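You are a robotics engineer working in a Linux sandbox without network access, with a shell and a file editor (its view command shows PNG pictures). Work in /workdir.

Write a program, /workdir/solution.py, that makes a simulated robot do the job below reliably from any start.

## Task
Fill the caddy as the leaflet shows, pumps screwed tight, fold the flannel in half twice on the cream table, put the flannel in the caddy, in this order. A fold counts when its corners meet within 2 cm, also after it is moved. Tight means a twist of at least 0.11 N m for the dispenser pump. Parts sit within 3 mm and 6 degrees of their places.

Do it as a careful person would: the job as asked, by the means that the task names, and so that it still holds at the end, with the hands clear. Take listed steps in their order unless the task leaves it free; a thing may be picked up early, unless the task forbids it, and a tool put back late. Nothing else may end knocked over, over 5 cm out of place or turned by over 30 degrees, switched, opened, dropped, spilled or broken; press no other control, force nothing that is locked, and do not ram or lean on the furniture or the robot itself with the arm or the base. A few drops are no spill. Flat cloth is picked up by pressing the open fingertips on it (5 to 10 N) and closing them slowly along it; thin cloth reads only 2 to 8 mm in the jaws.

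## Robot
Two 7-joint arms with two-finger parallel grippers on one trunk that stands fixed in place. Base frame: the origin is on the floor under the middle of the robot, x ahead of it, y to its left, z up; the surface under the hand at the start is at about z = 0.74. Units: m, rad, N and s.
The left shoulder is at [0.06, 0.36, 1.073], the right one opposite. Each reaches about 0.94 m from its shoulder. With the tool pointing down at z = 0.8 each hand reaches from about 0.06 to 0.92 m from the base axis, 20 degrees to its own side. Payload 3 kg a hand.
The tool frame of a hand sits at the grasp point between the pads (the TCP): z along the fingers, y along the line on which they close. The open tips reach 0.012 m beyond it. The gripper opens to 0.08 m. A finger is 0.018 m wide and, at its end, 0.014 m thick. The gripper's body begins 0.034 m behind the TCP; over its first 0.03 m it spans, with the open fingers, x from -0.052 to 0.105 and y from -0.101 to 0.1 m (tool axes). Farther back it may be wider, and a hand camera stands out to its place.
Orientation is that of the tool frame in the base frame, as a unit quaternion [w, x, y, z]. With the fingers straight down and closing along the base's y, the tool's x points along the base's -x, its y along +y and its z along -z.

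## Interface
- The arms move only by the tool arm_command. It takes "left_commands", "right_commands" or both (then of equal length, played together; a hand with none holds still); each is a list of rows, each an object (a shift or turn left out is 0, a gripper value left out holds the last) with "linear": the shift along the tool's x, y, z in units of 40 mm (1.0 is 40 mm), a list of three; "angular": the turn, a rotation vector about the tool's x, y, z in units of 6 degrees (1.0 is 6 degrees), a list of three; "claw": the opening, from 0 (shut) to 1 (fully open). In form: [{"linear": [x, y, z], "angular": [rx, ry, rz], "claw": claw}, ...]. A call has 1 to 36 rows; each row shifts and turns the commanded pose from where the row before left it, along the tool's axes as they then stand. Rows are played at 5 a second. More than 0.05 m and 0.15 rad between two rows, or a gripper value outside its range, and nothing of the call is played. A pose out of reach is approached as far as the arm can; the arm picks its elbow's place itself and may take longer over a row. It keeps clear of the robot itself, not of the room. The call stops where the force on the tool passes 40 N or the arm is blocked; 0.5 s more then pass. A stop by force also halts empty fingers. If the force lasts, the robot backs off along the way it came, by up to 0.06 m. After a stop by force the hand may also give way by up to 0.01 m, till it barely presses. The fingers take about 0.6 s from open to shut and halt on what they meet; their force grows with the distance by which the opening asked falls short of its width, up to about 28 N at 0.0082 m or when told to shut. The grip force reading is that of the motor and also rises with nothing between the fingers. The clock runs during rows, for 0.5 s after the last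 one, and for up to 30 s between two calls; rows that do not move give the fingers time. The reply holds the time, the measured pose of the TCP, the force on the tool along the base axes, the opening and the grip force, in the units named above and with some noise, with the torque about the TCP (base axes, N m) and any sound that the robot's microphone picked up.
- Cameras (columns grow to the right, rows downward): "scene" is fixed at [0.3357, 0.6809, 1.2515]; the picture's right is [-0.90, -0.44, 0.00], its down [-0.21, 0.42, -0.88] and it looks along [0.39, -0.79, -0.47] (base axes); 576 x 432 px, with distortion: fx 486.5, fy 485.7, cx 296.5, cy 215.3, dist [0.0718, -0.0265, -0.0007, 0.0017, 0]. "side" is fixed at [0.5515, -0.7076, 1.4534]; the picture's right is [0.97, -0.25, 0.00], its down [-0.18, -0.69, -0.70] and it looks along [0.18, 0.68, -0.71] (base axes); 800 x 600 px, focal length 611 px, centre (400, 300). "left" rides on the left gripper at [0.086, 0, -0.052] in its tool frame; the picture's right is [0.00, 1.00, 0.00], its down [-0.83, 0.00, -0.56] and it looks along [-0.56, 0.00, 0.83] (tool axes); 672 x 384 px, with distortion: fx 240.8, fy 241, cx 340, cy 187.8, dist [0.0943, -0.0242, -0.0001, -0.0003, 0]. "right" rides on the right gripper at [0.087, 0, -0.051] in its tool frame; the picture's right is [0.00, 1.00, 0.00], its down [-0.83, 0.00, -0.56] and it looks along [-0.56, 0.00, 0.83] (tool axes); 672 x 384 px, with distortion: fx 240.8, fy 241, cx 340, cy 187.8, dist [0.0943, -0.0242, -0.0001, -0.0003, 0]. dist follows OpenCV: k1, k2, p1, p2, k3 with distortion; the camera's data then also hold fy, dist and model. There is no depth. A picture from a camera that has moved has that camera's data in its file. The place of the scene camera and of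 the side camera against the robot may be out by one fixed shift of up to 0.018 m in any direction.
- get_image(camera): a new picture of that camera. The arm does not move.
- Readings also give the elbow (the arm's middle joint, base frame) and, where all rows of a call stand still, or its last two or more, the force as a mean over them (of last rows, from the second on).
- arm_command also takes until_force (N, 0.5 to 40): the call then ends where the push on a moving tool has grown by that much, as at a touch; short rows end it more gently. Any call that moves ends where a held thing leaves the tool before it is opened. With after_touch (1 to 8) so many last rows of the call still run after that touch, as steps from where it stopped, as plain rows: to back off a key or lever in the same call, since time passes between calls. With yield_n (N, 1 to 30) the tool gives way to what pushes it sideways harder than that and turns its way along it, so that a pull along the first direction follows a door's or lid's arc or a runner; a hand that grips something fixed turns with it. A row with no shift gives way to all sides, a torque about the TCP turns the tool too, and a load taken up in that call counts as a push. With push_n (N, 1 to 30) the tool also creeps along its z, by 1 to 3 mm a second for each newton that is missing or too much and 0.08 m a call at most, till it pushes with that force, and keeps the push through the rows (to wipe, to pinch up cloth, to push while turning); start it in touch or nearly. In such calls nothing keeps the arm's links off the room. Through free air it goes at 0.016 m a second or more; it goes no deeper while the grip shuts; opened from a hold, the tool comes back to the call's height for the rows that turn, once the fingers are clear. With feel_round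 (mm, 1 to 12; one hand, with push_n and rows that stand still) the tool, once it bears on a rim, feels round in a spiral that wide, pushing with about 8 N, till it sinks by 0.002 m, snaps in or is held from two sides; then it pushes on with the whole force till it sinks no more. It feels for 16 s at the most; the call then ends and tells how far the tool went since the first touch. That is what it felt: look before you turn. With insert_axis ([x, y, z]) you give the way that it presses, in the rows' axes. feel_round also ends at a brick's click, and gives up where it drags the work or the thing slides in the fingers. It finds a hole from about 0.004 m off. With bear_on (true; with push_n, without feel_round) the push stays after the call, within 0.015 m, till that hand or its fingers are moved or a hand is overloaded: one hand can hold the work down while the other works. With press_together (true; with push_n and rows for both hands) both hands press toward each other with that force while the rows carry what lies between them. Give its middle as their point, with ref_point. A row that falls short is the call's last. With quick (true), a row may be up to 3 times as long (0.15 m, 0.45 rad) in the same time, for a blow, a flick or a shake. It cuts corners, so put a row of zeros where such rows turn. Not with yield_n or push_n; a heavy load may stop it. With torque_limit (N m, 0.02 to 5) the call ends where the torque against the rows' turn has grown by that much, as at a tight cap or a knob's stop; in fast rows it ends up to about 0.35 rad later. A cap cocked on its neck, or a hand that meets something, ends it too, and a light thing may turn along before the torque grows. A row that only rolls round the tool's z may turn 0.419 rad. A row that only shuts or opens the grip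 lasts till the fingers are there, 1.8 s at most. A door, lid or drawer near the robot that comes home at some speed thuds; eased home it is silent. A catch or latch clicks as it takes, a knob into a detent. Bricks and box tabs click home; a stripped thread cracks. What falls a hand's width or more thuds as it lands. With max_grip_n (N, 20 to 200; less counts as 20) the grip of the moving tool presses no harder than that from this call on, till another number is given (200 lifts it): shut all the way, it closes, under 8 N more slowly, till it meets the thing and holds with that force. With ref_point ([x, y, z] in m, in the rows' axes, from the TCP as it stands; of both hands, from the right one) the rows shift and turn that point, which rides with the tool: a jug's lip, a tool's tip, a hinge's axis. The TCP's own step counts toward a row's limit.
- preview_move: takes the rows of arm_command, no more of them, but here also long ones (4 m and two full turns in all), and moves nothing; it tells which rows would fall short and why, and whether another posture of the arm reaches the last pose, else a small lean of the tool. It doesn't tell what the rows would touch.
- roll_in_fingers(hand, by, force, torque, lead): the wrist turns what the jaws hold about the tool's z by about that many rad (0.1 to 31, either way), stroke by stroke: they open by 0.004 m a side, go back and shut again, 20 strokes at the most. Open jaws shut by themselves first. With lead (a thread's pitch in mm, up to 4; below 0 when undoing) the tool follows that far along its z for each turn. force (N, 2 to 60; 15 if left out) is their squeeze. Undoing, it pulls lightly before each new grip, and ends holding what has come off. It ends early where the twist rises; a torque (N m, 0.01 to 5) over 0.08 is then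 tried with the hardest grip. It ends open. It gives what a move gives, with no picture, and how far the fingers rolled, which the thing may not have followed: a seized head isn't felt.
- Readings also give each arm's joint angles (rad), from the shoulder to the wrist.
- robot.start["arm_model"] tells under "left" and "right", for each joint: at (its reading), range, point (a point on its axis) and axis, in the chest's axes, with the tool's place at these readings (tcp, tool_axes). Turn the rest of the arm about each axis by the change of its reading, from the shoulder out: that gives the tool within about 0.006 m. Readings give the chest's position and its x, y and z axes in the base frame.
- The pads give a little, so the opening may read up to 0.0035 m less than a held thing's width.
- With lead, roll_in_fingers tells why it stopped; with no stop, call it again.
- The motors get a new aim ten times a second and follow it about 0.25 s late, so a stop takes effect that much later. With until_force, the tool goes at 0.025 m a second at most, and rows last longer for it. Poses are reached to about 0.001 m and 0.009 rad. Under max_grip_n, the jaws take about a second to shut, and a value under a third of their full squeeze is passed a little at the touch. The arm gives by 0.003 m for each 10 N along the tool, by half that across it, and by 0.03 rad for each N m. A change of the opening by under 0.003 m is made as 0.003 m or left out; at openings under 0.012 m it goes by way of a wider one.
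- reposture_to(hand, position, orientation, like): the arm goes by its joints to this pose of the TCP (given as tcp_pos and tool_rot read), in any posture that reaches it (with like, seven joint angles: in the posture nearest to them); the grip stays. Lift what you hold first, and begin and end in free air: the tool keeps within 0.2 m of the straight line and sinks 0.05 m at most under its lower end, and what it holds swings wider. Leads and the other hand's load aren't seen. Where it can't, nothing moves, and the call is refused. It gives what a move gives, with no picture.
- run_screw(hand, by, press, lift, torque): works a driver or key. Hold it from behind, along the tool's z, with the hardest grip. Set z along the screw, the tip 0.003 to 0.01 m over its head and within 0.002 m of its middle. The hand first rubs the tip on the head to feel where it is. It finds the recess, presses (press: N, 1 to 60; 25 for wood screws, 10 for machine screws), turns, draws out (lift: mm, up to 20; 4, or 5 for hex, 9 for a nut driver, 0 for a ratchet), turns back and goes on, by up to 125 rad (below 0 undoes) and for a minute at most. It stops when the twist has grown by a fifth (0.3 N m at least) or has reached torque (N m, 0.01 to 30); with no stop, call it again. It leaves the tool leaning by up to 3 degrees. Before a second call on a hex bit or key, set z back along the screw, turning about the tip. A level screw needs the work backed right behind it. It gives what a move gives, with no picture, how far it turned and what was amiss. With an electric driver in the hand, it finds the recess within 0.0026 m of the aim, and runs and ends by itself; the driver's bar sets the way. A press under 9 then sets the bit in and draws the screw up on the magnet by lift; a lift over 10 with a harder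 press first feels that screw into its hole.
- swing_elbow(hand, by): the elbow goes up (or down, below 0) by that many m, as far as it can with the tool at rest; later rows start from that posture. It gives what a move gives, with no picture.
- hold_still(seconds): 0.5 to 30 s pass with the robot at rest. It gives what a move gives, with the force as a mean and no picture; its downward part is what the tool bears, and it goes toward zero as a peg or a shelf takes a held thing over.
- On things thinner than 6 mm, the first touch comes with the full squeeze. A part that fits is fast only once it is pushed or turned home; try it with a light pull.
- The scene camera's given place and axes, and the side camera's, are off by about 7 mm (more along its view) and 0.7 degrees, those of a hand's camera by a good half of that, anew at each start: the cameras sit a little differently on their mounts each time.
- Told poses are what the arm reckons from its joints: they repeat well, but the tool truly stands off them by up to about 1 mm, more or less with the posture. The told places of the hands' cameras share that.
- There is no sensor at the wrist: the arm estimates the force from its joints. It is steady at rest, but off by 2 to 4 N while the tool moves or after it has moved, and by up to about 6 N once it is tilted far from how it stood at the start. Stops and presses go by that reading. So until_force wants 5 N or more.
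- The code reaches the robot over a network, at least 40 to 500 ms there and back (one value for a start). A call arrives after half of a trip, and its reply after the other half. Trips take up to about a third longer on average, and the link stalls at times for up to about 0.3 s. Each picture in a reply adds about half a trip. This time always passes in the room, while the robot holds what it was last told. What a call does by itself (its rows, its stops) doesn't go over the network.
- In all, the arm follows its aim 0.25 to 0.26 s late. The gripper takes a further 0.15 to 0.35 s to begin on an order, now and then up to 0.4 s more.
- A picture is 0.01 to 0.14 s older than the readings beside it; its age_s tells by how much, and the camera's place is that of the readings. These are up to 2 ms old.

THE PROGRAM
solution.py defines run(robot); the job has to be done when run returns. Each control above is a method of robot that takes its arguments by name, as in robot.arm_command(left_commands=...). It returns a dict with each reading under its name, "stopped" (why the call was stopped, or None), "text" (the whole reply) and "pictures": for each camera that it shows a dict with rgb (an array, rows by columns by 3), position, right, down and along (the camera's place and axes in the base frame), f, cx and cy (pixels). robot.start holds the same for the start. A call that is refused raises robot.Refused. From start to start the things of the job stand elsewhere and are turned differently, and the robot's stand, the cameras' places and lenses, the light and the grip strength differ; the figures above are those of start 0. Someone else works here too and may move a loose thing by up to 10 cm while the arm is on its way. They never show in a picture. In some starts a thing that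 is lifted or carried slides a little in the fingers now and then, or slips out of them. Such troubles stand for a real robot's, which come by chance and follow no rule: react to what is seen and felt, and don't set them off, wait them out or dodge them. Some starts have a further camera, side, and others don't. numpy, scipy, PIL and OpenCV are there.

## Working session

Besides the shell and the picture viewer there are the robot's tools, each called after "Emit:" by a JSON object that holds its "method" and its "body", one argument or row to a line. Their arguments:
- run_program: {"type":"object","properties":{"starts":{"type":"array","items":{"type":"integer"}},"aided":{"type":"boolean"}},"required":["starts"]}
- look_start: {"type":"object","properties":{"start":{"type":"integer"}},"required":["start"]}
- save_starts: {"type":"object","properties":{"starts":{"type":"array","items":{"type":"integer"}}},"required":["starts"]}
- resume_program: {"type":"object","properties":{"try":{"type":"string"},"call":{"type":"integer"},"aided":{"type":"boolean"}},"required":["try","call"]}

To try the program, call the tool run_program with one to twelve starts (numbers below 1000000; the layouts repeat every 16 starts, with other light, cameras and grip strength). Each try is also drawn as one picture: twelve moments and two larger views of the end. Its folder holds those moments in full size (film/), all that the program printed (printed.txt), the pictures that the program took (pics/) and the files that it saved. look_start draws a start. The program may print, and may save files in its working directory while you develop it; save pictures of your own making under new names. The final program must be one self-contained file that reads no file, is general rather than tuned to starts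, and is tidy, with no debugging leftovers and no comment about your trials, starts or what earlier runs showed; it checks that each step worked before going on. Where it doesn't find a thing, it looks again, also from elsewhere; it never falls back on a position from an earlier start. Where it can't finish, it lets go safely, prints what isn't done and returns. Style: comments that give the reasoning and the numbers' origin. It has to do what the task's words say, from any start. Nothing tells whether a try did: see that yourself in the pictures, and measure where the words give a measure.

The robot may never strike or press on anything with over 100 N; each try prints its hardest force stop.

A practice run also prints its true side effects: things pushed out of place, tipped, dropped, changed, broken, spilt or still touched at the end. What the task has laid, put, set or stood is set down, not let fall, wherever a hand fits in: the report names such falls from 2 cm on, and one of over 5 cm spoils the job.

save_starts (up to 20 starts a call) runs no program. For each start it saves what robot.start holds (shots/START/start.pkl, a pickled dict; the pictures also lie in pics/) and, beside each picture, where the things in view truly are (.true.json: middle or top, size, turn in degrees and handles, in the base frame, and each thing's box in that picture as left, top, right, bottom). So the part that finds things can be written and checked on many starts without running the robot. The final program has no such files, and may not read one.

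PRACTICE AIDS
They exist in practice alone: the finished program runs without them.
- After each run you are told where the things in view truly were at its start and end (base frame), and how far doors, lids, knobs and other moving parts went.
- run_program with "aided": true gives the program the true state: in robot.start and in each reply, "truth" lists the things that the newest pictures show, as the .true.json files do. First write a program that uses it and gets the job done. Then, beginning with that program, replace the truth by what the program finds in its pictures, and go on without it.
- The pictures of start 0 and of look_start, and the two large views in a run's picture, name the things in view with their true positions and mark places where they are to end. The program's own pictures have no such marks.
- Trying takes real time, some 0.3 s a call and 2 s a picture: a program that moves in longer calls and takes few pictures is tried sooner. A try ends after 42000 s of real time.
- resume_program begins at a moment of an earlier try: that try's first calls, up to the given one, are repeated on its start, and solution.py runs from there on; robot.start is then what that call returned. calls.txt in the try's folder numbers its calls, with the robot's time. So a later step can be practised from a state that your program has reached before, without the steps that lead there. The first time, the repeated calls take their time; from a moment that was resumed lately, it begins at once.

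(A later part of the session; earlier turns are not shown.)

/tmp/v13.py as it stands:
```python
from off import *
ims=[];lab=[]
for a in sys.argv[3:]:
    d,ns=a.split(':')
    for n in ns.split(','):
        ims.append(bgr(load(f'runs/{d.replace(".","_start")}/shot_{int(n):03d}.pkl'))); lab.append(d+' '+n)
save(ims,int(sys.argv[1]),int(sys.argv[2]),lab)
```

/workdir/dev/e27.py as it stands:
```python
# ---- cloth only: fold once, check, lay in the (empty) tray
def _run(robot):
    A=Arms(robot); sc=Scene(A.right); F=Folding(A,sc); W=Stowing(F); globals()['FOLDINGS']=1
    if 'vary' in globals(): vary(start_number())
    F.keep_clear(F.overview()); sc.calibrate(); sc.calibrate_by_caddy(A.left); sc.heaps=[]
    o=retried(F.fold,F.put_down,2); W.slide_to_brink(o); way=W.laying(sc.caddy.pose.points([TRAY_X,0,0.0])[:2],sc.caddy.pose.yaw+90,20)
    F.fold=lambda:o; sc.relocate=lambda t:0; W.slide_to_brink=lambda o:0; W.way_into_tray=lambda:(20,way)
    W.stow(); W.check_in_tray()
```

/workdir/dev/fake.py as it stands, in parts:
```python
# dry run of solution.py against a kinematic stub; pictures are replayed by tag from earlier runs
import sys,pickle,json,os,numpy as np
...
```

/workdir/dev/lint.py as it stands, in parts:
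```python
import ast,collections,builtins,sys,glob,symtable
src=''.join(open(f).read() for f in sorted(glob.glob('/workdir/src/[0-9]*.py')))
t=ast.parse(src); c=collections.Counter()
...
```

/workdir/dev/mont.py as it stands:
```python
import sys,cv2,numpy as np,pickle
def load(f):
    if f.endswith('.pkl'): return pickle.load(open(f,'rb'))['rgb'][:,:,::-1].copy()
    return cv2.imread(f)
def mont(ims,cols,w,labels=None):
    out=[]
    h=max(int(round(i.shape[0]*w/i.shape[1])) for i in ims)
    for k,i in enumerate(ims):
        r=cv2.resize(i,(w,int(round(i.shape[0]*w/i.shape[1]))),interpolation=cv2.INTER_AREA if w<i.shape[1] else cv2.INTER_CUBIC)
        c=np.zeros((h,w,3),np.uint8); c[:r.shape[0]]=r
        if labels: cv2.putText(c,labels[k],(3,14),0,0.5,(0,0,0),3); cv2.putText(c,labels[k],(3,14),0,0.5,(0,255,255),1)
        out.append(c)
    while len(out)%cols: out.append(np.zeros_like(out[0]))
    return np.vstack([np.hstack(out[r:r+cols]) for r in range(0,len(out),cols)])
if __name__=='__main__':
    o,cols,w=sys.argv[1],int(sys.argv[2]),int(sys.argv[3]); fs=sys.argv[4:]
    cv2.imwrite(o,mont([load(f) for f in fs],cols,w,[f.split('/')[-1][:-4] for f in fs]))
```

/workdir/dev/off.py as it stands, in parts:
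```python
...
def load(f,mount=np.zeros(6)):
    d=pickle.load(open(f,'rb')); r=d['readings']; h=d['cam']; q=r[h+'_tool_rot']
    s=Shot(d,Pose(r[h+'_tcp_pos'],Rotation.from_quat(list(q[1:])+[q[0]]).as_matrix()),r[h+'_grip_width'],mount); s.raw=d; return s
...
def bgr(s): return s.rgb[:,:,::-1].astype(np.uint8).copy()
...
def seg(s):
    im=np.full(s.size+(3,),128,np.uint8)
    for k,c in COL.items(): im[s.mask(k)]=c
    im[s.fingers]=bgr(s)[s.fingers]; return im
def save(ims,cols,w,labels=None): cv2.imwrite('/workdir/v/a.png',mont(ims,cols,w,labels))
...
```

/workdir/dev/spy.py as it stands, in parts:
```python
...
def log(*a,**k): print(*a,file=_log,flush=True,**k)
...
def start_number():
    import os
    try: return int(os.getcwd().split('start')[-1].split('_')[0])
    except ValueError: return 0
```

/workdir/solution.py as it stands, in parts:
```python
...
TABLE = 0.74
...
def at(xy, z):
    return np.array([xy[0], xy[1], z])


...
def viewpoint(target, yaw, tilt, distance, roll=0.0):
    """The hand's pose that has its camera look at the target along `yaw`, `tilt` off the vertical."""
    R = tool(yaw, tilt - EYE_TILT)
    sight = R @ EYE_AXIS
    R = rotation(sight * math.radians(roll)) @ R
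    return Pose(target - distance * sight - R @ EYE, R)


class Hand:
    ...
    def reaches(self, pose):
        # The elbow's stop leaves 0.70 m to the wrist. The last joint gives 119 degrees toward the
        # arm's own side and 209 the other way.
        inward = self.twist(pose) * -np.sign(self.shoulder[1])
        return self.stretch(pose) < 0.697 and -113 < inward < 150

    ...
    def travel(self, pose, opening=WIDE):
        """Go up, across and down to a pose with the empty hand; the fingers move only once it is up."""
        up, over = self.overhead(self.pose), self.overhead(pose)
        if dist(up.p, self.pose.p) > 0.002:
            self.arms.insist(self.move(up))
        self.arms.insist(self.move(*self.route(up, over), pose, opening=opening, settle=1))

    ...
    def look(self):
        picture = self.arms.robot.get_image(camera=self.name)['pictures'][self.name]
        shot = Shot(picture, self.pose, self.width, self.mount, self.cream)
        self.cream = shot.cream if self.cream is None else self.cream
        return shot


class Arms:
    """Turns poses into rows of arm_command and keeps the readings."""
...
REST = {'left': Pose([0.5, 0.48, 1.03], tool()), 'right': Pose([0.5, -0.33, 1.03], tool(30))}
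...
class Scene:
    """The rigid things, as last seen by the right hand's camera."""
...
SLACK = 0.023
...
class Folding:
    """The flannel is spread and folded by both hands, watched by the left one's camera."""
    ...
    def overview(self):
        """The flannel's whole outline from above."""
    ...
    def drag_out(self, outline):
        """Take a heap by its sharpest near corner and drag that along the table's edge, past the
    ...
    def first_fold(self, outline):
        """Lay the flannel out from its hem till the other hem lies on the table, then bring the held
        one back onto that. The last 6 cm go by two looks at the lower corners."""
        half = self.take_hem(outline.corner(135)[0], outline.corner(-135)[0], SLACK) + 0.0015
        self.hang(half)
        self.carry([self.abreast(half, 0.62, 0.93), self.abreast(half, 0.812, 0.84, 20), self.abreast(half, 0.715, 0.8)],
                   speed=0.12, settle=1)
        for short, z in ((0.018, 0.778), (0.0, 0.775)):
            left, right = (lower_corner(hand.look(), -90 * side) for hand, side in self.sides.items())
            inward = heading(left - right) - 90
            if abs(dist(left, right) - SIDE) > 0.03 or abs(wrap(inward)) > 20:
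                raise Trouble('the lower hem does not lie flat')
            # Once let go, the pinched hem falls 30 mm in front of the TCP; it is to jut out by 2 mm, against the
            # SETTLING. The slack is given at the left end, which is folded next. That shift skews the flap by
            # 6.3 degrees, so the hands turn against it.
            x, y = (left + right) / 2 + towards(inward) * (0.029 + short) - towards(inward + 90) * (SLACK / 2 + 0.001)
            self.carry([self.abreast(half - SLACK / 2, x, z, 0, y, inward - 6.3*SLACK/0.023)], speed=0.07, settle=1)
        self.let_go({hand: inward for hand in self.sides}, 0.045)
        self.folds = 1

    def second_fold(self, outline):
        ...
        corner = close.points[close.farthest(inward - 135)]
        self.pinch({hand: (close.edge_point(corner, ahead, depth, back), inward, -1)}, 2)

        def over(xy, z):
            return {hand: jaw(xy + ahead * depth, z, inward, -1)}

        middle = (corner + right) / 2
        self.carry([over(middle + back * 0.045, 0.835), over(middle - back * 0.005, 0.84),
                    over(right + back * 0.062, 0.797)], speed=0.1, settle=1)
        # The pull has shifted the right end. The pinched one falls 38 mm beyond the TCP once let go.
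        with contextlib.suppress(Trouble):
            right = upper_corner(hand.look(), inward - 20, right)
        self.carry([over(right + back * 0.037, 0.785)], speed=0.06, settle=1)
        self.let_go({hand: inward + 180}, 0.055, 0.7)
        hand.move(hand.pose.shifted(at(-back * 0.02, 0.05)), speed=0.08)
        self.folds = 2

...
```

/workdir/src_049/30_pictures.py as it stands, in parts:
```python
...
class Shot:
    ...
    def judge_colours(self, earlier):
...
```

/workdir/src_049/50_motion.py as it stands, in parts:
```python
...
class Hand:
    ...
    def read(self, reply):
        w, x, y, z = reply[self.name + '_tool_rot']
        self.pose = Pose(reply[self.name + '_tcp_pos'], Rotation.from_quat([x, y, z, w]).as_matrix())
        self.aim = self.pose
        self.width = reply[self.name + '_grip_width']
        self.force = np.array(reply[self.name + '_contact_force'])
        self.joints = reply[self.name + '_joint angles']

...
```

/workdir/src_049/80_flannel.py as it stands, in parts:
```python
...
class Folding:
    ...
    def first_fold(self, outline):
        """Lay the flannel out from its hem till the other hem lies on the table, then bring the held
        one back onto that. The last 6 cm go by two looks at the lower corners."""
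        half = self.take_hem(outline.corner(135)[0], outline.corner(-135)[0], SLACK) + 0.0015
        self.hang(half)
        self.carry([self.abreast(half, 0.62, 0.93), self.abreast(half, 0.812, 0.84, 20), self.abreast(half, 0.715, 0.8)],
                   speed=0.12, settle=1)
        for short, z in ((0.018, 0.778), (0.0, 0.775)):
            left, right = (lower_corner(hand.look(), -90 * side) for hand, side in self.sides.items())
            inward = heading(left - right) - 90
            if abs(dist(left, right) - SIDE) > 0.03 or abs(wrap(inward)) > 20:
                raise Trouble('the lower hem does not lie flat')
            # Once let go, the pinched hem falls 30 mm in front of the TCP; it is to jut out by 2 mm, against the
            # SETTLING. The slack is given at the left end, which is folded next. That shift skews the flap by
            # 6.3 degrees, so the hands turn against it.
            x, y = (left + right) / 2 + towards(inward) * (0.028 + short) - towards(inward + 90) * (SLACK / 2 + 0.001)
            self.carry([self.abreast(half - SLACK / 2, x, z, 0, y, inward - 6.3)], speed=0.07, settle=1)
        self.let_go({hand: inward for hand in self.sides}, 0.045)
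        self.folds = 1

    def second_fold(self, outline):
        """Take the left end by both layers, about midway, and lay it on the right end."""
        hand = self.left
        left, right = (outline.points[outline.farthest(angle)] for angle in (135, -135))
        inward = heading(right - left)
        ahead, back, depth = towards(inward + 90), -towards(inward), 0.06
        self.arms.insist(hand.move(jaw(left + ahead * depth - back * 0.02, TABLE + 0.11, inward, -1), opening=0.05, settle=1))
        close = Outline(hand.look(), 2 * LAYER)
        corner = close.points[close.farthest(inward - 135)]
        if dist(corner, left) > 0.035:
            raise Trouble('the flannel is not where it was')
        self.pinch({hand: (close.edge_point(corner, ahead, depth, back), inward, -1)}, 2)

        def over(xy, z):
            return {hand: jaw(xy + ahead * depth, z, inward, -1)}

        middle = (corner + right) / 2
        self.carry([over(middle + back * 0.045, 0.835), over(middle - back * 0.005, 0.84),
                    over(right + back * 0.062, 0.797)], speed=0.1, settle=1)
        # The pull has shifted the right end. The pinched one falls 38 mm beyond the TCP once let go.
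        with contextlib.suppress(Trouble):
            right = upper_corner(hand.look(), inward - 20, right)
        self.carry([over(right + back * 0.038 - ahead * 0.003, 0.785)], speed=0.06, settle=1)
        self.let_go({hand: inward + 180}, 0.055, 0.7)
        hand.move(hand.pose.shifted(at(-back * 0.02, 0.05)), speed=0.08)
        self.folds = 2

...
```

View /workdir/v/a.png

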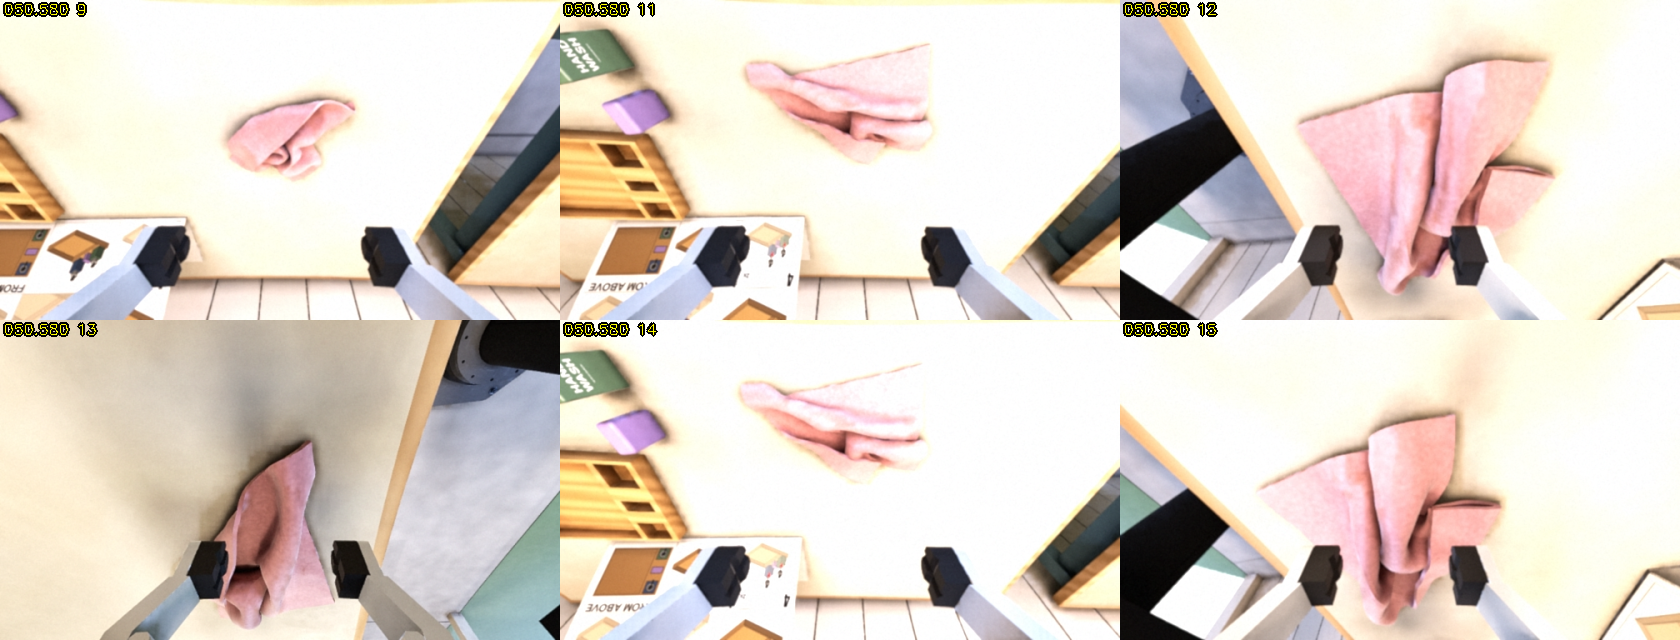

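```bash
cd /workdir; cat > /tmp/v20.py <<'E'
from off import *
ims=[];lab=[]
first=load('runs/050_start580/shot_001.pkl'); print('first cream',first.cream)
for n in (1,9,11,12,14,15):
    s=load(f'runs/050_start580/shot_{n:03d}.pkl'); s.judge_colours(first.cream)
    print(n,s.cream,'burnt',(s.rgb.min(2)>=250).mean().round(2),'mean',s.rgb.mean().round(0), 'age',s.raw.get('age_s'))
    if n in(11,14):
        for u in [(420,75),(400,90),(380,100),(350,100),(300,130),(500,90),(330,60)]: print('   ',u,cv2.GaussianBlur(s.rgb,(0,0),1.5)[u[1],u[0]])
        ims+= [bgr(s),seg(s), np.clip((bgr(s).astype(float)-200)*4.6,0,255).astype(np.uint8)]; lab+=[str(n)]*3
save(ims,3,600,lab)
# how burnt is the flannel in overview pictures of all runs
R=[]
for d in sorted(glob.glob('runs/0[34]*_start*')+glob.glob('runs/050_start*')):
    if not os.path.exists(d+'/log.txt'): continue
    import re
    L=open(d+'/log.txt').read()
    ns=re.findall(r'shot (\d+) left\nover\d cloth',L)
    if not ns: continue
    v=[]
    for n in ns[:6]:
        f=f'{d}/shot_{n}.pkl'
        if not os.path.exists(f): continue
        rgb=pickle.load(open(f,'rb'))['rgb']; v.append(((rgb[:200,150:520].min(2)>=248).mean()))
    if v: R.append((max(v),d[5:],np.round(v,2)))
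R.sort(key=lambda r:-r[0]); seen=set()
print(len({r[1].split('start')[1] for r in R}),'starts')
for r in R:
    k=r[1].split('start')[1]
    if k in seen: continue
    seen.add(k); print(r[1],r[2])
    if len(seen)>14: break
E
./py /tmp/v20.py
```

```text
first cream [241.5 215.  189. ]
1 [238.5 211.  184. ] burnt 0.35 mean 221.0 age 0.016
9 [241. 213. 182.] burnt 0.33 mean 220.0 age 0.047
11 [243. 213. 181.] burnt 0.35 mean 220.0 age 0.04
    (420, 75) [254.27 240.05 239.77]
    (400, 90) [253.82 239.32 240.43]
    (380, 100) [254.34 232.84 234.52]
    (350, 100) [254.88 229.06 232.47]
    (300, 130) [243.35 147.58 132.73]
    (500, 90) [254.83 254.76 254.61]
    (330, 60) [254.2  254.71 254.62]
12 [234. 210. 191.] burnt 0.17 mean 209.0 age 0.029
14 [241. 212. 185.] burnt 0.55 mean 226.0 age 0.043
    (420, 75) [254.01 254.   254.03]
    (400, 90) [254.54 254.3  254.1 ]
    (380, 100) [253.84 248.95 250.1 ]
    (350, 100) [254.8  245.83 249.9 ]
    (300, 130) [251.9  157.24 143.08]
    (500, 90) [253.84 254.05 253.84]
    (330, 60) [254.25 254.48 254.83]
15 [238. 215. 194.] burnt 0.24 mean 218.0 age 0.018
60 starts
050_start580 [0.65 0.63 0.38 0.69]
048_start302 [0.   0.37 0.   0.22 0.   0.01]
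034_start124 [0. 0. 0. 0. 0. 0.]
034_start125 [0. 0. 0. 0. 0. 0.]
034_start126 [0. 0. 0. 0. 0. 0.]
034_start127 [0. 0. 0. 0. 0. 0.]
034_start128 [0. 0. 0. 0. 0. 0.]
034_start129 [0. 0. 0. 0. 0. 0.]
034_start130 [0. 0. 0. 0. 0. 0.]
034_start131 [0. 0. 0. 0. 0. 0.]
034_start134 [0. 0. 0. 0. 0. 0.]
034_start136 [0. 0. 0. 0. 0. 0.]
034_start137 [0. 0. 0. 0. 0. 0.]
034_start138 [0. 0. 0. 0. 0. 0.]
047_start288 [0. 0. 0. 0. 0. 0.]
```

View /workdir/v/a.png

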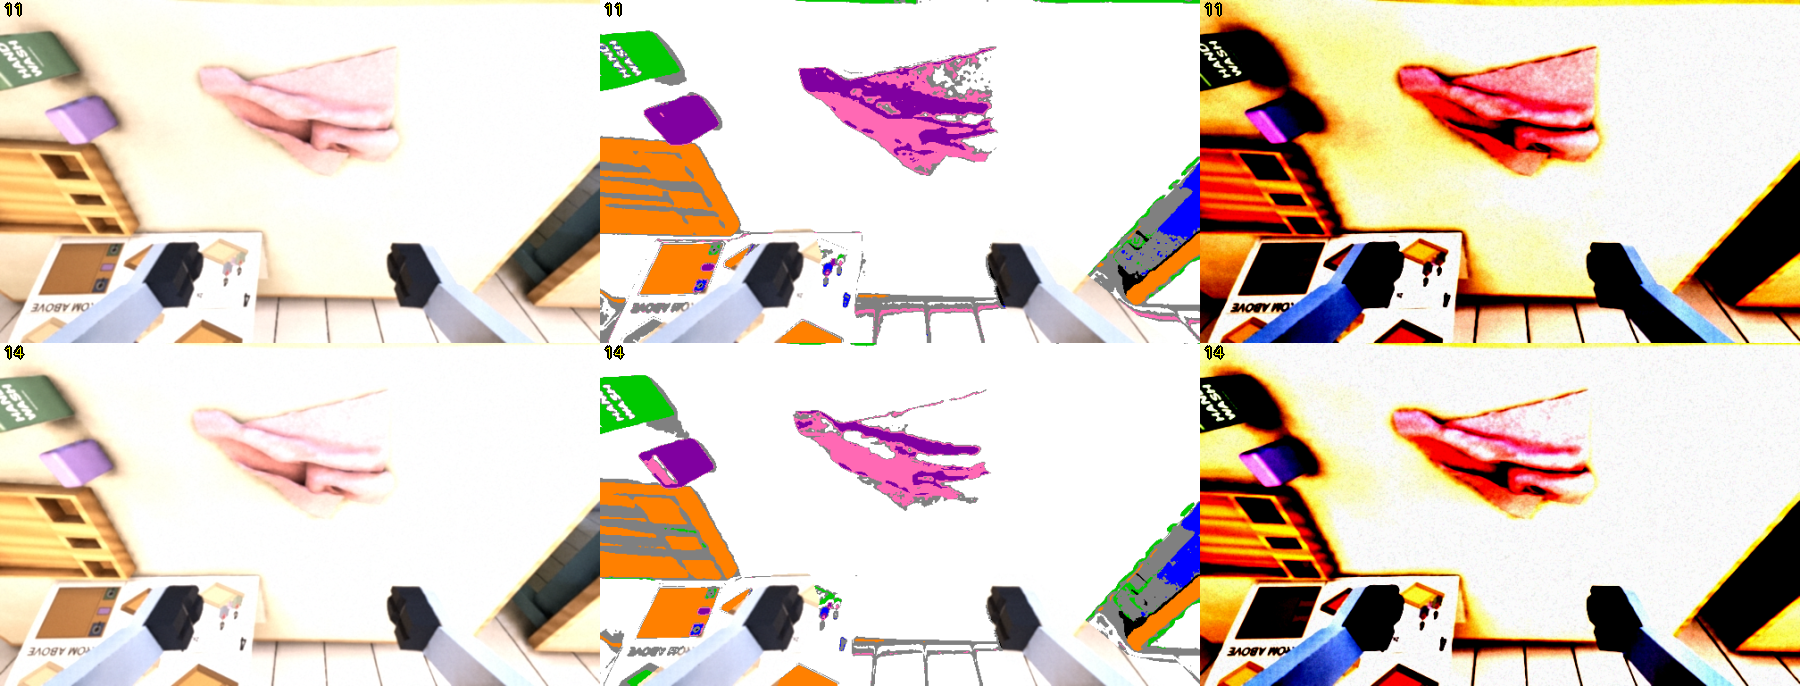

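```bash
cd /workdir; cat /tmp/t17.py; ./py /tmp/t17.py 049; ./py /tmp/t17.py 050; for s in src_029 src_034 src_040 src_047; do echo == $s; grep -n -i -B1 -A2 -E "slack|shift(s|ed)? (the|by)|inner one" $s/80_flannel.py | cut -c1-170 | head -24; done; sed -n 25,34p runs/050_start580/calls.txt | cut -c1-120
```

```text
from off import *
import re
A=[]
for b in sys.argv[1:]:
  for d in runs(b):
    L=open(d+'/log.txt').read()
    seg=L[L.index('DONE first_fold'):]; seg=seg[:seg.index('\nfold cloth')+200]
    a=np.array(eval(re.search(r'over1 cloth (\[\[.*\]\])',seg)[1])); m=re.search(r'shot (\d+) left\n  lower corner \[(.*)\]\n   cloth (\[\[.*\]\])',seg)
    r=np.array(list(map(float,m[2].split()))); h=np.array(eval(m[3])); f=np.array(eval(re.search(r'\nfold cloth (\[\[.*\]\])',seg)[1]))
    s=load(d+'/shot_%s.pkl'%m[1]); w=re.search(r'pinched 2 \[(.*?)\]',seg)[1]
    I=lambda v:' '.join('%4d'%x for x in np.round(np.array(v)*1000))
    print(d[23:],m[1],'err',I(r-h[3,:2]),'| moved',I((h[3]-a[3])[:2]),I((f[3]-h[3])[:2]),'| in hand top',I(h[0]-s.hand.p),'sec',I(h[1]-s.hand.p),'| top',I((f[0]-f[3])),'sec',I((f[1]-f[3])[:2]),'| rel aim',I(f[0,:2]-r),I(f[1,:2]-r),w)
    A.append(np.r_[r-h[3,:2],h[0]-s.hand.p,h[1]-s.hand.p,(f[0]-f[3])[:2],(f[1]-f[3])[:2],f[0,:2]-r,f[1,:2]-r]*1000)
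A=np.array(A); print(A.mean(0)); print(A.std(0)); print(np.corrcoef(A.T)[8:12,:8])
324 023 err   -6    3 | moved   -1    7   -1   -2 | in hand top  -49   25  -13 sec  -56  -15   12 | top   -7    6   20 sec   -4   -3 | rel aim   -2    1    1   -8 0.0071
340 023 err   -2    3 | moved   -1    8    0    0 | in hand top  -47   28  -12 sec  -54   -3   17 | top   -7    7   24 sec   -3    0 | rel aim   -5    4   -1   -3 0.0066
356 023 err   -3   -3 | moved    0    7   -1    0 | in hand top  -48   25  -13 sec  -55  -10    6 | top   -4   -4   23 sec   -1   -3 | rel aim   -2   -1    1    0 0.007
372 023 err   -5   -2 | moved    0    6    0   -3 | in hand top  -49   33   -4 sec  -63  -16    3 | top  -11    5   20 sec  -10    0 | rel aim   -6    4   -5   -1 0.0068
388 023 err   -1    2 | moved    0    6    0    0 | in hand top  -50   26   -8 sec  -51   -8   12 | top   -3   -1   23 sec    1    3 | rel aim   -2   -3    2    1 0.0076
404 023 err   -3    2 | moved    0    8    0    0 | in hand top  -50   31  -16 sec  -59   -6   13 | top   -8    6   23 sec   -5    0 | rel aim   -5    4   -2   -2 0.0068
420 023 err   -4   -2 | moved    0    5   -1   -1 | in hand top  -48   25  -12 sec  -54  -13   13 | top   -6   -5   19 sec   -2   -5 | rel aim   -3   -4    1   -4 0.0074
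436 023 err    0    2 | moved    0    6    0    0 | in hand top  -51   22  -11 sec  -55   -7    5 | top   -2    3   22 sec    2    4 | rel aim   -2    1    2    2 0.0074
452 023 err  -14    4 | moved    0    8    0   -1 | in hand top  -48   26  -10 sec  -57   -2   13 | top  -15    5   21 sec  -15   -1 | rel aim   -1    0   -1   -6 0.0067
468 023 err   -6    2 | moved    0    6   -1   -1 | in hand top  -52   21   -7 sec  -58  -12   15 | top   -6    7   26 sec   -6   -3 | rel aim   -1    4   -1   -6 0.0067
484 023 err   -4    2 | moved    0    6   -1    1 | in hand top  -52   29   -4 sec  -56   -6    6 | top   -8    7   22 sec   -1    2 | rel aim   -5    6    2    1 0.0068
500 023 err   -9    1 | moved    0    6   -1   -2 | in hand top  -50   27  -13 sec  -59   -5   14 | top  -13    8   23 sec  -10   -5 | rel aim   -5    5   -2   -8 0.0065
[ -4.76   1.24 -49.43  26.54 -10.33 -56.34  -8.54  10.75  -7.5    3.67  -4.5   -0.92  -3.24   1.68  -0.24  -2.91]
[3.73 2.15 1.43 3.27 3.64 3.02 4.42 4.4  3.73 4.31 4.82 2.84 1.67 3.09 1.99 3.44]
[[ 0.88 -0.19 -0.22 -0.44 -0.09  0.61 -0.24 -0.19]
 [-0.36  0.67 -0.32  0.27  0.11 -0.48  0.31  0.19]
 [ 0.9  -0.17 -0.21 -0.28 -0.07  0.67 -0.11 -0.21]
 [ 0.48  0.35 -0.27  0.19  0.34  0.27  0.33 -0.42]]
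516 024 err  -10    0 | moved   -1    9   -1  -12 | in hand top  -48   29  -15 sec  -52   25    5 | top   -6   11   22 sec   -7   -6 | rel aim    3   -1    2  -18 0.0103
532 024 err   -3   -3 | moved    0    7   -1   -2 | in hand top  -50   27  -12 sec  -64    2   19 | top   -3   -5   21 sec   -4  -18 | rel aim   -1   -4   -2  -17 0.0068
548 024 err    0   -1 | moved    0    5   -3   -8 | in hand top  -50   32  -12 sec  -63    4   16 | top    0    7   19 sec    2   -7 | rel aim   -3    0   -1  -14 0.007
564 024 err   -1   -5 | moved   -1    6   -1   -1 | in hand top  -51   32  -10 sec  -66    8   16 | top   -3   -6   24 sec   -6  -18 | rel aim   -3   -2   -6  -14 0.0069
== src_029
9-LINE = 0.135            # the y about which the flannel is spread: both arms reach far enough there
10:# In the second fold the upper layer becomes the inner one, whose way round the bend is shorter by pi
11-# times the layers' spacing. It is laid with a wave that takes up about that length, else its corner
12-# would stick out by more than 2 cm.
13:SLACK = 0.019
14-ABREAST = 0.222         # the two hands can't come nearer to each other than this
15-CARRY_AT = 0.058        # the folded flannel is carried by its near edge, so far from the loose corners
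--
199-
200:    def take_hem(self, left, right, slack=0.0):
201-        """Pinch a hem near both its corners, after a close look at each. Returns half the hands' distance."""
202-        inward, across = heading(left - right) - 90, unit(left - right)
--
210-        inward, across = heading(left - right) - 90, unit(left - right)
211:        inset = float(np.clip((dist(left, right) - slack - ABREAST) / 2, 0.008, 0.025))
212-        self.pinch({hand: (corner - across * side * inset, inward, side)
213-                    for (hand, side), corner in zip(self.sides.items(), seen)}, 1)
--
242-        one back onto that. The last 6 cm go by two looks at the lower corners."""
243:        half = self.take_hem(outline.corner(135)[0], outline.corner(-135)[0], SLACK) + 0.0015
244-        self.hang(half)
245-        self.carry([self.abreast(half, 0.62, 0.93), self.abreast(half, 0.812, 0.84, 20), self.abreast(half, 0.715, 0.8)],
--
251-                raise Trouble('the lower hem does not lie flat')
== src_034
9-LINE = 0.135            # the y about which the flannel is spread: both arms reach far enough there
10:# In the second fold the upper layer becomes the inner one, whose way round the bend is shorter by pi
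11-# times the layers' spacing. It is laid with a wave that takes up about that length, else its corner
12-# would stick out by more than 2 cm.
13:SLACK = 0.019
14-ABREAST = 0.222         # the two hands can't come nearer to each other than this
15-# The outline after 0, 1 and 2 folds: its short side (from, to) and its long side (from, to). The
--
199-
200:    def take_hem(self, left, right, slack=0.0):
201-        """Pinch a hem near both its corners, after a close look at each. Returns half the hands' distance."""
202-        inward, across = heading(left - right) - 90, unit(left - right)
--
210-        inward, across = heading(left - right) - 90, unit(left - right)
211:        inset = float(np.clip((dist(left, right) - slack - ABREAST) / 2, 0.008, 0.025))
212-        self.pinch({hand: (corner - across * side * inset, inward, side)
213-                    for (hand, side), corner in zip(self.sides.items(), seen)}, 1)
--
242-        one back onto that. The last 6 cm go by two looks at the lower corners."""
243:        half = self.take_hem(outline.corner(135)[0], outline.corner(-135)[0], SLACK) + 0.0015
244-        self.hang(half)
245-        self.carry([self.abreast(half, 0.62, 0.93), self.abreast(half, 0.812, 0.84, 20), self.abreast(half, 0.715, 0.8)],
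--
251-                raise Trouble('the lower hem does not lie flat')
== src_040
9-LINE = 0.135            # the y about which the flannel is spread: both arms reach far enough there
10:# In the second fold the upper layer becomes the inner one, whose way round the bend is shorter by pi
11-# times the layers' spacing. It is laid with a wave that takes up about that length, else its corner
12-# would stick out by more than 2 cm.
13:SLACK = 0.026
14-ABREAST = 0.222         # the two hands can't come nearer to each other than this
15-# The outline after 0, 1 and 2 folds: its short side (from, to) and its long side (from, to). The
--
199-
200:    def take_hem(self, left, right, slack=0.0):
201-        """Pinch a hem near both its corners, after a close look at each. Returns half the hands' distance."""
202-        inward, across = heading(left - right) - 90, unit(left - right)
--
210-        inward, across = heading(left - right) - 90, unit(left - right)
211:        inset = float(np.clip((dist(left, right) - slack - ABREAST) / 2, 0.008, 0.025))
212-        self.pinch({hand: (corner - across * side * inset, inward, side)
213-                    for (hand, side), corner in zip(self.sides.items(), seen)}, 1)
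--
242-        one back onto that. The last 6 cm go by two looks at the lower corners."""
243:        half = self.take_hem(outline.corner(135)[0], outline.corner(-135)[0], SLACK) + 0.0015
244-        self.hang(half)
245-        self.carry([self.abreast(half, 0.62, 0.93), self.abreast(half, 0.812, 0.84, 20), self.abreast(half, 0.715, 0.8)],
--
251-                raise Trouble('the lower hem does not lie flat')
== src_047
12-LINE = 0.135            # the y about which the flannel is spread: both arms reach far enough there
13:# In the second fold the upper layer becomes the inner one, whose way round the bend is shorter by pi
14-# times the layers' spacing. It is laid with a wave that takes up about that length, else its corner
15-# would stick out by more than 2 cm.
16:SLACK = 0.023
17-ABREAST = 0.222         # the two hands can't come nearer to each other than this
18-# The outline after 0, 1 and 2 folds: its short side (from, to) and its long side (from, to). The
--
21-
22:# Laying it in the tray shifts the layers by up to 5 mm, so a wider gap than 15 mm between the corners is
23-# worth folding again; with each new folding the bound comes nearer to the 20 mm that count.
24-GAPS = (0.015, 0.016, 0.018, 0.02)
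--
259-
260:    def take_hem(self, left, right, slack=0.0):
261-        """Pinch a hem near both its corners, after a close look at each. Returns half the hands' distance."""
262-        inward = heading(left - right) - 90
--
269-        inward, across = heading(left - right) - 90, unit(left - right)
270:        inset = float(np.clip((dist(left, right) - slack - ABREAST) / 2, 0.008, 0.025))
271-        self.pinch({hand: (corner - across * side * inset, inward, side)
272-                    for (hand, side), corner in zip(self.sides.items(), seen)}, 1)
--
315-        one back onto that. The last 6 cm go by two looks at the lower corners."""
25 40.5 s arm_command
26 43.5 s arm_command
27 44.5 s arm_command
28 50.3 s arm_command
29 51.9 s arm_command
30 56.0 s arm_command
31 56.1 s get_image
32 59.5 s arm_command
33 59.6 s get_image
34 59.8 s get_imageTraceback (most recent call last):
  File "/tmp/t17.py", line 7, in <module>
    seg=L[L.index('DONE first_fold'):]; seg=seg[:seg.index('\nfold cloth')+200]
          ~~~~~~~^^^^^^^^^^^^^^^^^^^
ValueError: substring not found
```

```bash
cd /workdir; sed -i "s|    seg=L\[L.index('DONE first_fold'):\]|    if '\\\\nfold cloth' not in L: continue\n    seg=L[L.index('DONE first_fold'):]|" /tmp/t17.py; ./py /tmp/t17.py 050; for d in 516 548 644 660; do grep -n -A9 "DONE first_fold" runs/050_start$d/log.txt >/dev/null; n=$(grep -B1 "lower corner" runs/050_start$d/log.txt | grep shot | tail -1 | cut -d' ' -f1); echo $d $n; grep -A4 "^#$((${n#\#}-1)) " runs/050_start$d/rows.txt | cut -c1-130; done; ./py /tmp/v13.py 4 450 050.516:24,25,26,27 050.548:24,25,26,27 050.644:24,25,26,27
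```

```text
516 024 err  -10    0 | moved   -1    9   -1  -12 | in hand top  -48   29  -15 sec  -52   25    5 | top   -6   11   22 sec   -7   -6 | rel aim    3   -1    2  -18 0.0103
532 024 err   -3   -3 | moved    0    7   -1   -2 | in hand top  -50   27  -12 sec  -64    2   19 | top   -3   -5   21 sec   -4  -18 | rel aim   -1   -4   -2  -17 0.0068
548 024 err    0   -1 | moved    0    5   -3   -8 | in hand top  -50   32  -12 sec  -63    4   16 | top    0    7   19 sec    2   -7 | rel aim   -3    0   -1  -14 0.007
564 024 err   -1   -5 | moved   -1    6   -1   -1 | in hand top  -51   32  -10 sec  -66    8   16 | top   -3   -6   24 sec   -6  -18 | rel aim   -3   -2   -6  -14 0.0069
596 024 err   -2   -1 | moved    0    5    0   -1 | in hand top  -47   34   -6 sec  -67  -18   13 | top   -4   -1   21 sec  -11  -10 | rel aim   -2   -1   -9  -10 0.0066
612 024 err   -4   -4 | moved   -1    8   -1   -8 | in hand top  -50   25  -13 sec  -64   -5   14 | top   -2    6   22 sec   -4   -9 | rel aim    1    2   -1  -14 0.0069
628 024 err   -2   -5 | moved   -1    8   -2   -7 | in hand top  -51   22  -12 sec  -60   -5   20 | top    1    2   21 sec    2  -13 | rel aim    1    0    2  -16 0.0073
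644 024 err   -2   -3 | moved    0    5   -1   -1 | in hand top  -51   25  -12 sec  -59    3   23 | top   -1   -8   23 sec    1  -23 | rel aim    0   -6    2  -21 0.0071
660 024 err   -4   -5 | moved    0    6   -1   -2 | in hand top  -50   25  -10 sec  -61   -4   19 | top   -4   -7   23 sec   -4  -22 | rel aim   -1   -4   -1  -19 0.007
676 024 err   -7   -3 | moved    0    5   -4  -16 | in hand top  -49   27   -9 sec  -64    0   19 | top   -2   10   20 sec   -5   -6 | rel aim    1   -3   -2  -19 0.0066
692 024 err   -1    0 | moved    0    4    0   -4 | in hand top  -50   27  -10 sec  -57   -6   23 | top    0   -2   21 sec    3  -19 | rel aim    1   -6    4  -23 0.0072
[ -3.31  -2.5  -49.76  27.71 -11.11 -61.4    0.25  17.07  -2.18   0.64  -3.   -13.73  -0.24  -2.5   -1.05 -16.86]
[ 2.73  1.88  1.2   3.37  2.21  4.18 10.26  5.06  1.99  6.64  4.24  6.18  1.88  2.29  3.63  3.56]
[[ 0.63 -0.12 -0.55 -0.34  0.01 -0.07 -0.36  0.73]
 [-0.54  0.47  0.54  0.11 -0.36  0.27  0.32 -0.56]
 [ 0.46 -0.01 -0.62 -0.49 -0.36  0.35 -0.    0.67]
 [-0.42  0.45  0.66  0.34 -0.16  0.01  0.17 -0.65]]
516 #79
#78 t=130.7 arm_ l13 p=[0.6667, 0.0581, 0.7964] F=[-2.3, -0.6, 0.1] w=0.0104 g=34.8 j=[0.876, 0.843, -0.473, 1.655, 0.506, 0.768, 
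#80 t=132.1 arm_ l3 p=[0.6642, 0.0411, 0.7857] F=[-2.8, -0.1, 1.0] w=0.0104 g=35.3 j=[0.878, 0.876, -0.456, 1.613, 0.511, 0.777, 0
#81 t=133.9 arm_ l6 p=[0.663, 0.0213, 0.7868] F=[-1.1, -1.9, -0.6] w=0.0614 g=0.1 j=[0.89, 0.894, -0.449, 1.573, 0.503, 0.796, 0.1
#82 t=135.2 arm_ l4 p=[0.6623, 0.0012, 0.837] F=[-2.2, -0.8, 0.4] w=0.0614 g=0.1 j=[0.922, 0.826, -0.473, 1.55, 0.457, 0.881, 0.25
#83 t=137.4 arm_ l7 p=[0.6593, 0.1328, 1.0203] F=[0.7, -0.4, 1.6] w=0.08 g=0.2 j=[0.946, 0.394, -0.661, 1.766, 0.267, 1.068, 0.19]
548 #80
#79 t=166.4 arm_ l13 p=[0.6696, 0.0589, 0.7975] F=[0.8, 0.5, 1.5] w=0.007 g=17.5 j=[0.84, 0.836, -0.436, 1.644, 0.469, 0.766, 0.17
#81 t=168.5 arm_ l3 p=[0.6687, 0.0402, 0.7843] F=[-0.2, 0.9, -0.2] w=0.007 g=17.6 j=[0.845, 0.881, -0.422, 1.592, 0.466, 0.775, 0.
#82 t=170.6 arm_ l6 p=[0.6686, 0.0204, 0.7862] F=[1.0, 1.9, -1.1] w=0.0605 g=0.1 j=[0.855, 0.901, -0.415, 1.546, 0.459, 0.798, 0.2
#83 t=172.3 arm_ l4 p=[0.6686, 0.0009, 0.8356] F=[-0.9, 0.0, -1.1] w=0.0605 g=0.0 j=[0.902, 0.843, -0.463, 1.517, 0.442, 0.892, 0.
#84 t=174.8 arm_ l7 p=[0.6592, 0.1338, 1.0199] F=[0.8, 0.8, -0.5] w=0.0796 g=0.0 j=[0.927, 0.391, -0.641, 1.763, 0.26, 1.073, 0.19
644 #79
#78 t=154.3 arm_ l13 p=[0.6676, 0.0586, 0.798] F=[0.0, 0.7, 0.5] w=0.007 g=22.1 j=[0.791, 0.813, -0.375, 1.656, 0.408, 0.75, 0.192
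#80 t=156.2 arm_ l3 p=[0.6677, 0.0405, 0.7851] F=[1.1, 0.2, 0.5] w=0.007 g=22.1 j=[0.803, 0.86, -0.368, 1.604, 0.403, 0.756, 0.229
#81 t=158.1 arm_ l6 p=[0.6673, 0.0205, 0.7866] F=[0.4, 0.6, 0.3] w=0.061 g=0.1 j=[0.815, 0.881, -0.361, 1.559, 0.398, 0.777, 0.26]
#82 t=159.7 arm_ l4 p=[0.6669, 0.0005, 0.8368] F=[1.0, 0.2, 0.8] w=0.061 g=0.1 j=[0.845, 0.813, -0.38, 1.532, 0.36, 0.867, 0.311] 
#83 t=161.9 arm_ l7 p=[0.6593, 0.1348, 1.0203] F=[-0.1, -1.0, 0.4] w=0.0801 g=0.1 j=[0.84, 0.363, -0.539, 1.773, 0.209, 1.054, 0.2
660 #78
#77 t=141.7 arm_ l13 p=[0.6654, 0.055, 0.798] F=[0.5, 0.7, 0.7] w=0.007 g=21.5 j=[0.826, 0.82, -0.41, 1.658, 0.449, 0.754, 0.188] 
#79 t=143.3 arm_ l4 p=[0.6649, 0.0329, 0.7852] F=[-0.4, 0.3, 0.0] w=0.007 g=21.4 j=[0.841, 0.869, -0.398, 1.604, 0.442, 0.752, 0.2
#80 t=145.2 arm_ l6 p=[0.6646, 0.0136, 0.7863] F=[-1.2, -0.3, -1.4] w=0.0605 g=0.1 j=[0.873, 0.899, -0.419, 1.552, 0.459, 0.787, 0
#81 t=146.6 arm_ l4 p=[0.6649, -0.0065, 0.8353] F=[0.5, -0.4, 0.1] w=0.0605 g=0.1 j=[0.902, 0.836, -0.44, 1.522, 0.417, 0.876, 0.2
#82 t=148.9 arm_ l7 p=[0.6592, 0.1308, 1.0206] F=[-0.2, -1.5, 1.3] w=0.0795 g=0.1 j=[0.902, 0.386, -0.609, 1.759, 0.25, 1.072, 0.2
```

View /workdir/v/a.png

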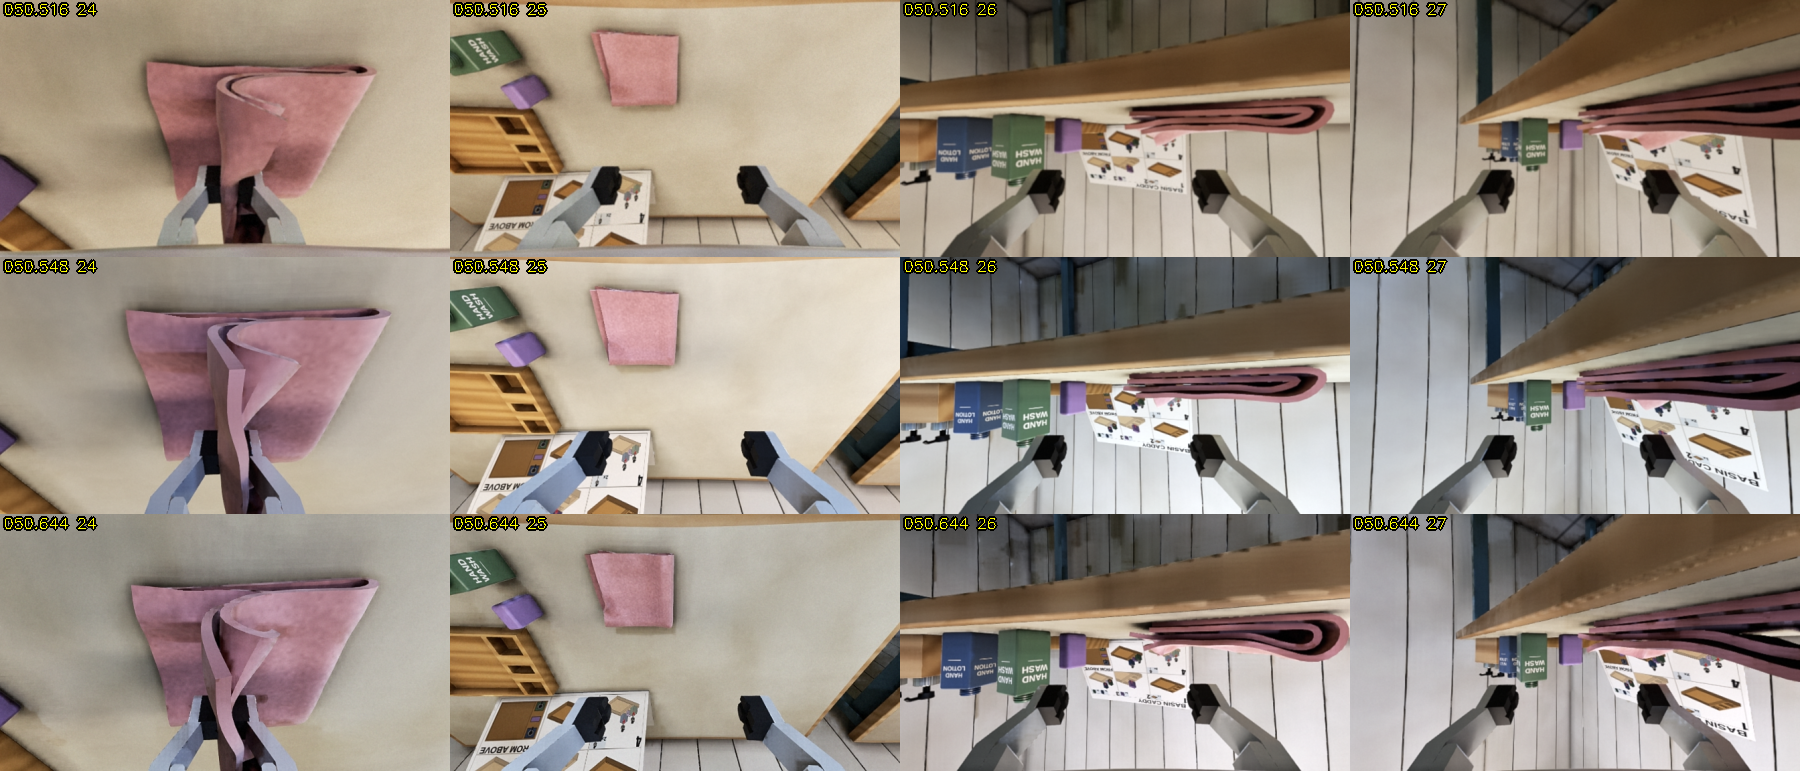

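```bash
cd /workdir; cat > dev/e29.py <<'E'
# ---- shift experiment
def vary(n):
    k=(n//16)%3
    a=[(0.002,0.008,4.0),(0.002,0.008,6.5),(0.008,0.012,6.0)][k]
    globals().update(SLACK=a[0],SHIFT=a[1],SKEW=a[2]); log('VARY',a); print(a)
_run0=_run
def _run(robot):
    if start_number()!=580: return _run0(robot)
    A=Arms(robot); sc=Scene(A.right); F=Folding(A,sc)
    o=F.overview(); F.drag_out(o); F.overview(); F.overview(); F.overview()
    for hand,other,views in ((A.left,A.right,[(y,t) for y in (30,0,-45,-90) for t in (10,25,45)]),(A.right,A.left,[(y,t) for y in (0,45,90) for t in (25,45)])):
        other.travel(REST[other.name])
        for yaw,tilt in views:
            p=viewpoint(at([0.72,0.14],TABLE),yaw,tilt,0.36)
            if hand.reaches(p):
                try: hand.travel(p); S.tag='%s_%d_%d'%(hand.name,yaw,tilt); hand.look()
                except Trouble as e: log(e)
E
cat > /tmp/mk51.py <<'E'
import glob
s=''.join(open(f).read() for f in sorted(glob.glob('src/[0-9]*.py'))+['dev/spy.py','dev/r3.py','dev/e27.py','dev/e29.py'])
def sub(a,b):
    global s
    assert s.count(a)==1,a; s=s.replace(a,b)
sub('inward - 6.3)','inward - SKEW)')
sub('(SLACK / 2 + 0.001)','SHIFT')
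sub('(0.028 + short)','(0.029 + short)')
sub('back * 0.038 - ahead * 0.003','back * 0.047 - ahead * 0.002')
sub('right + back * 0.062','right + back * 0.068')
open('solution.py','w').write(s)
E
python3 /tmp/mk51.py; python3 -m py_compile solution.py; python3 -c "print([708+16*k for k in range(11)])"
```

```text
[708, 724, 740, 756, 772, 788, 804, 820, 836, 852, 868]
```

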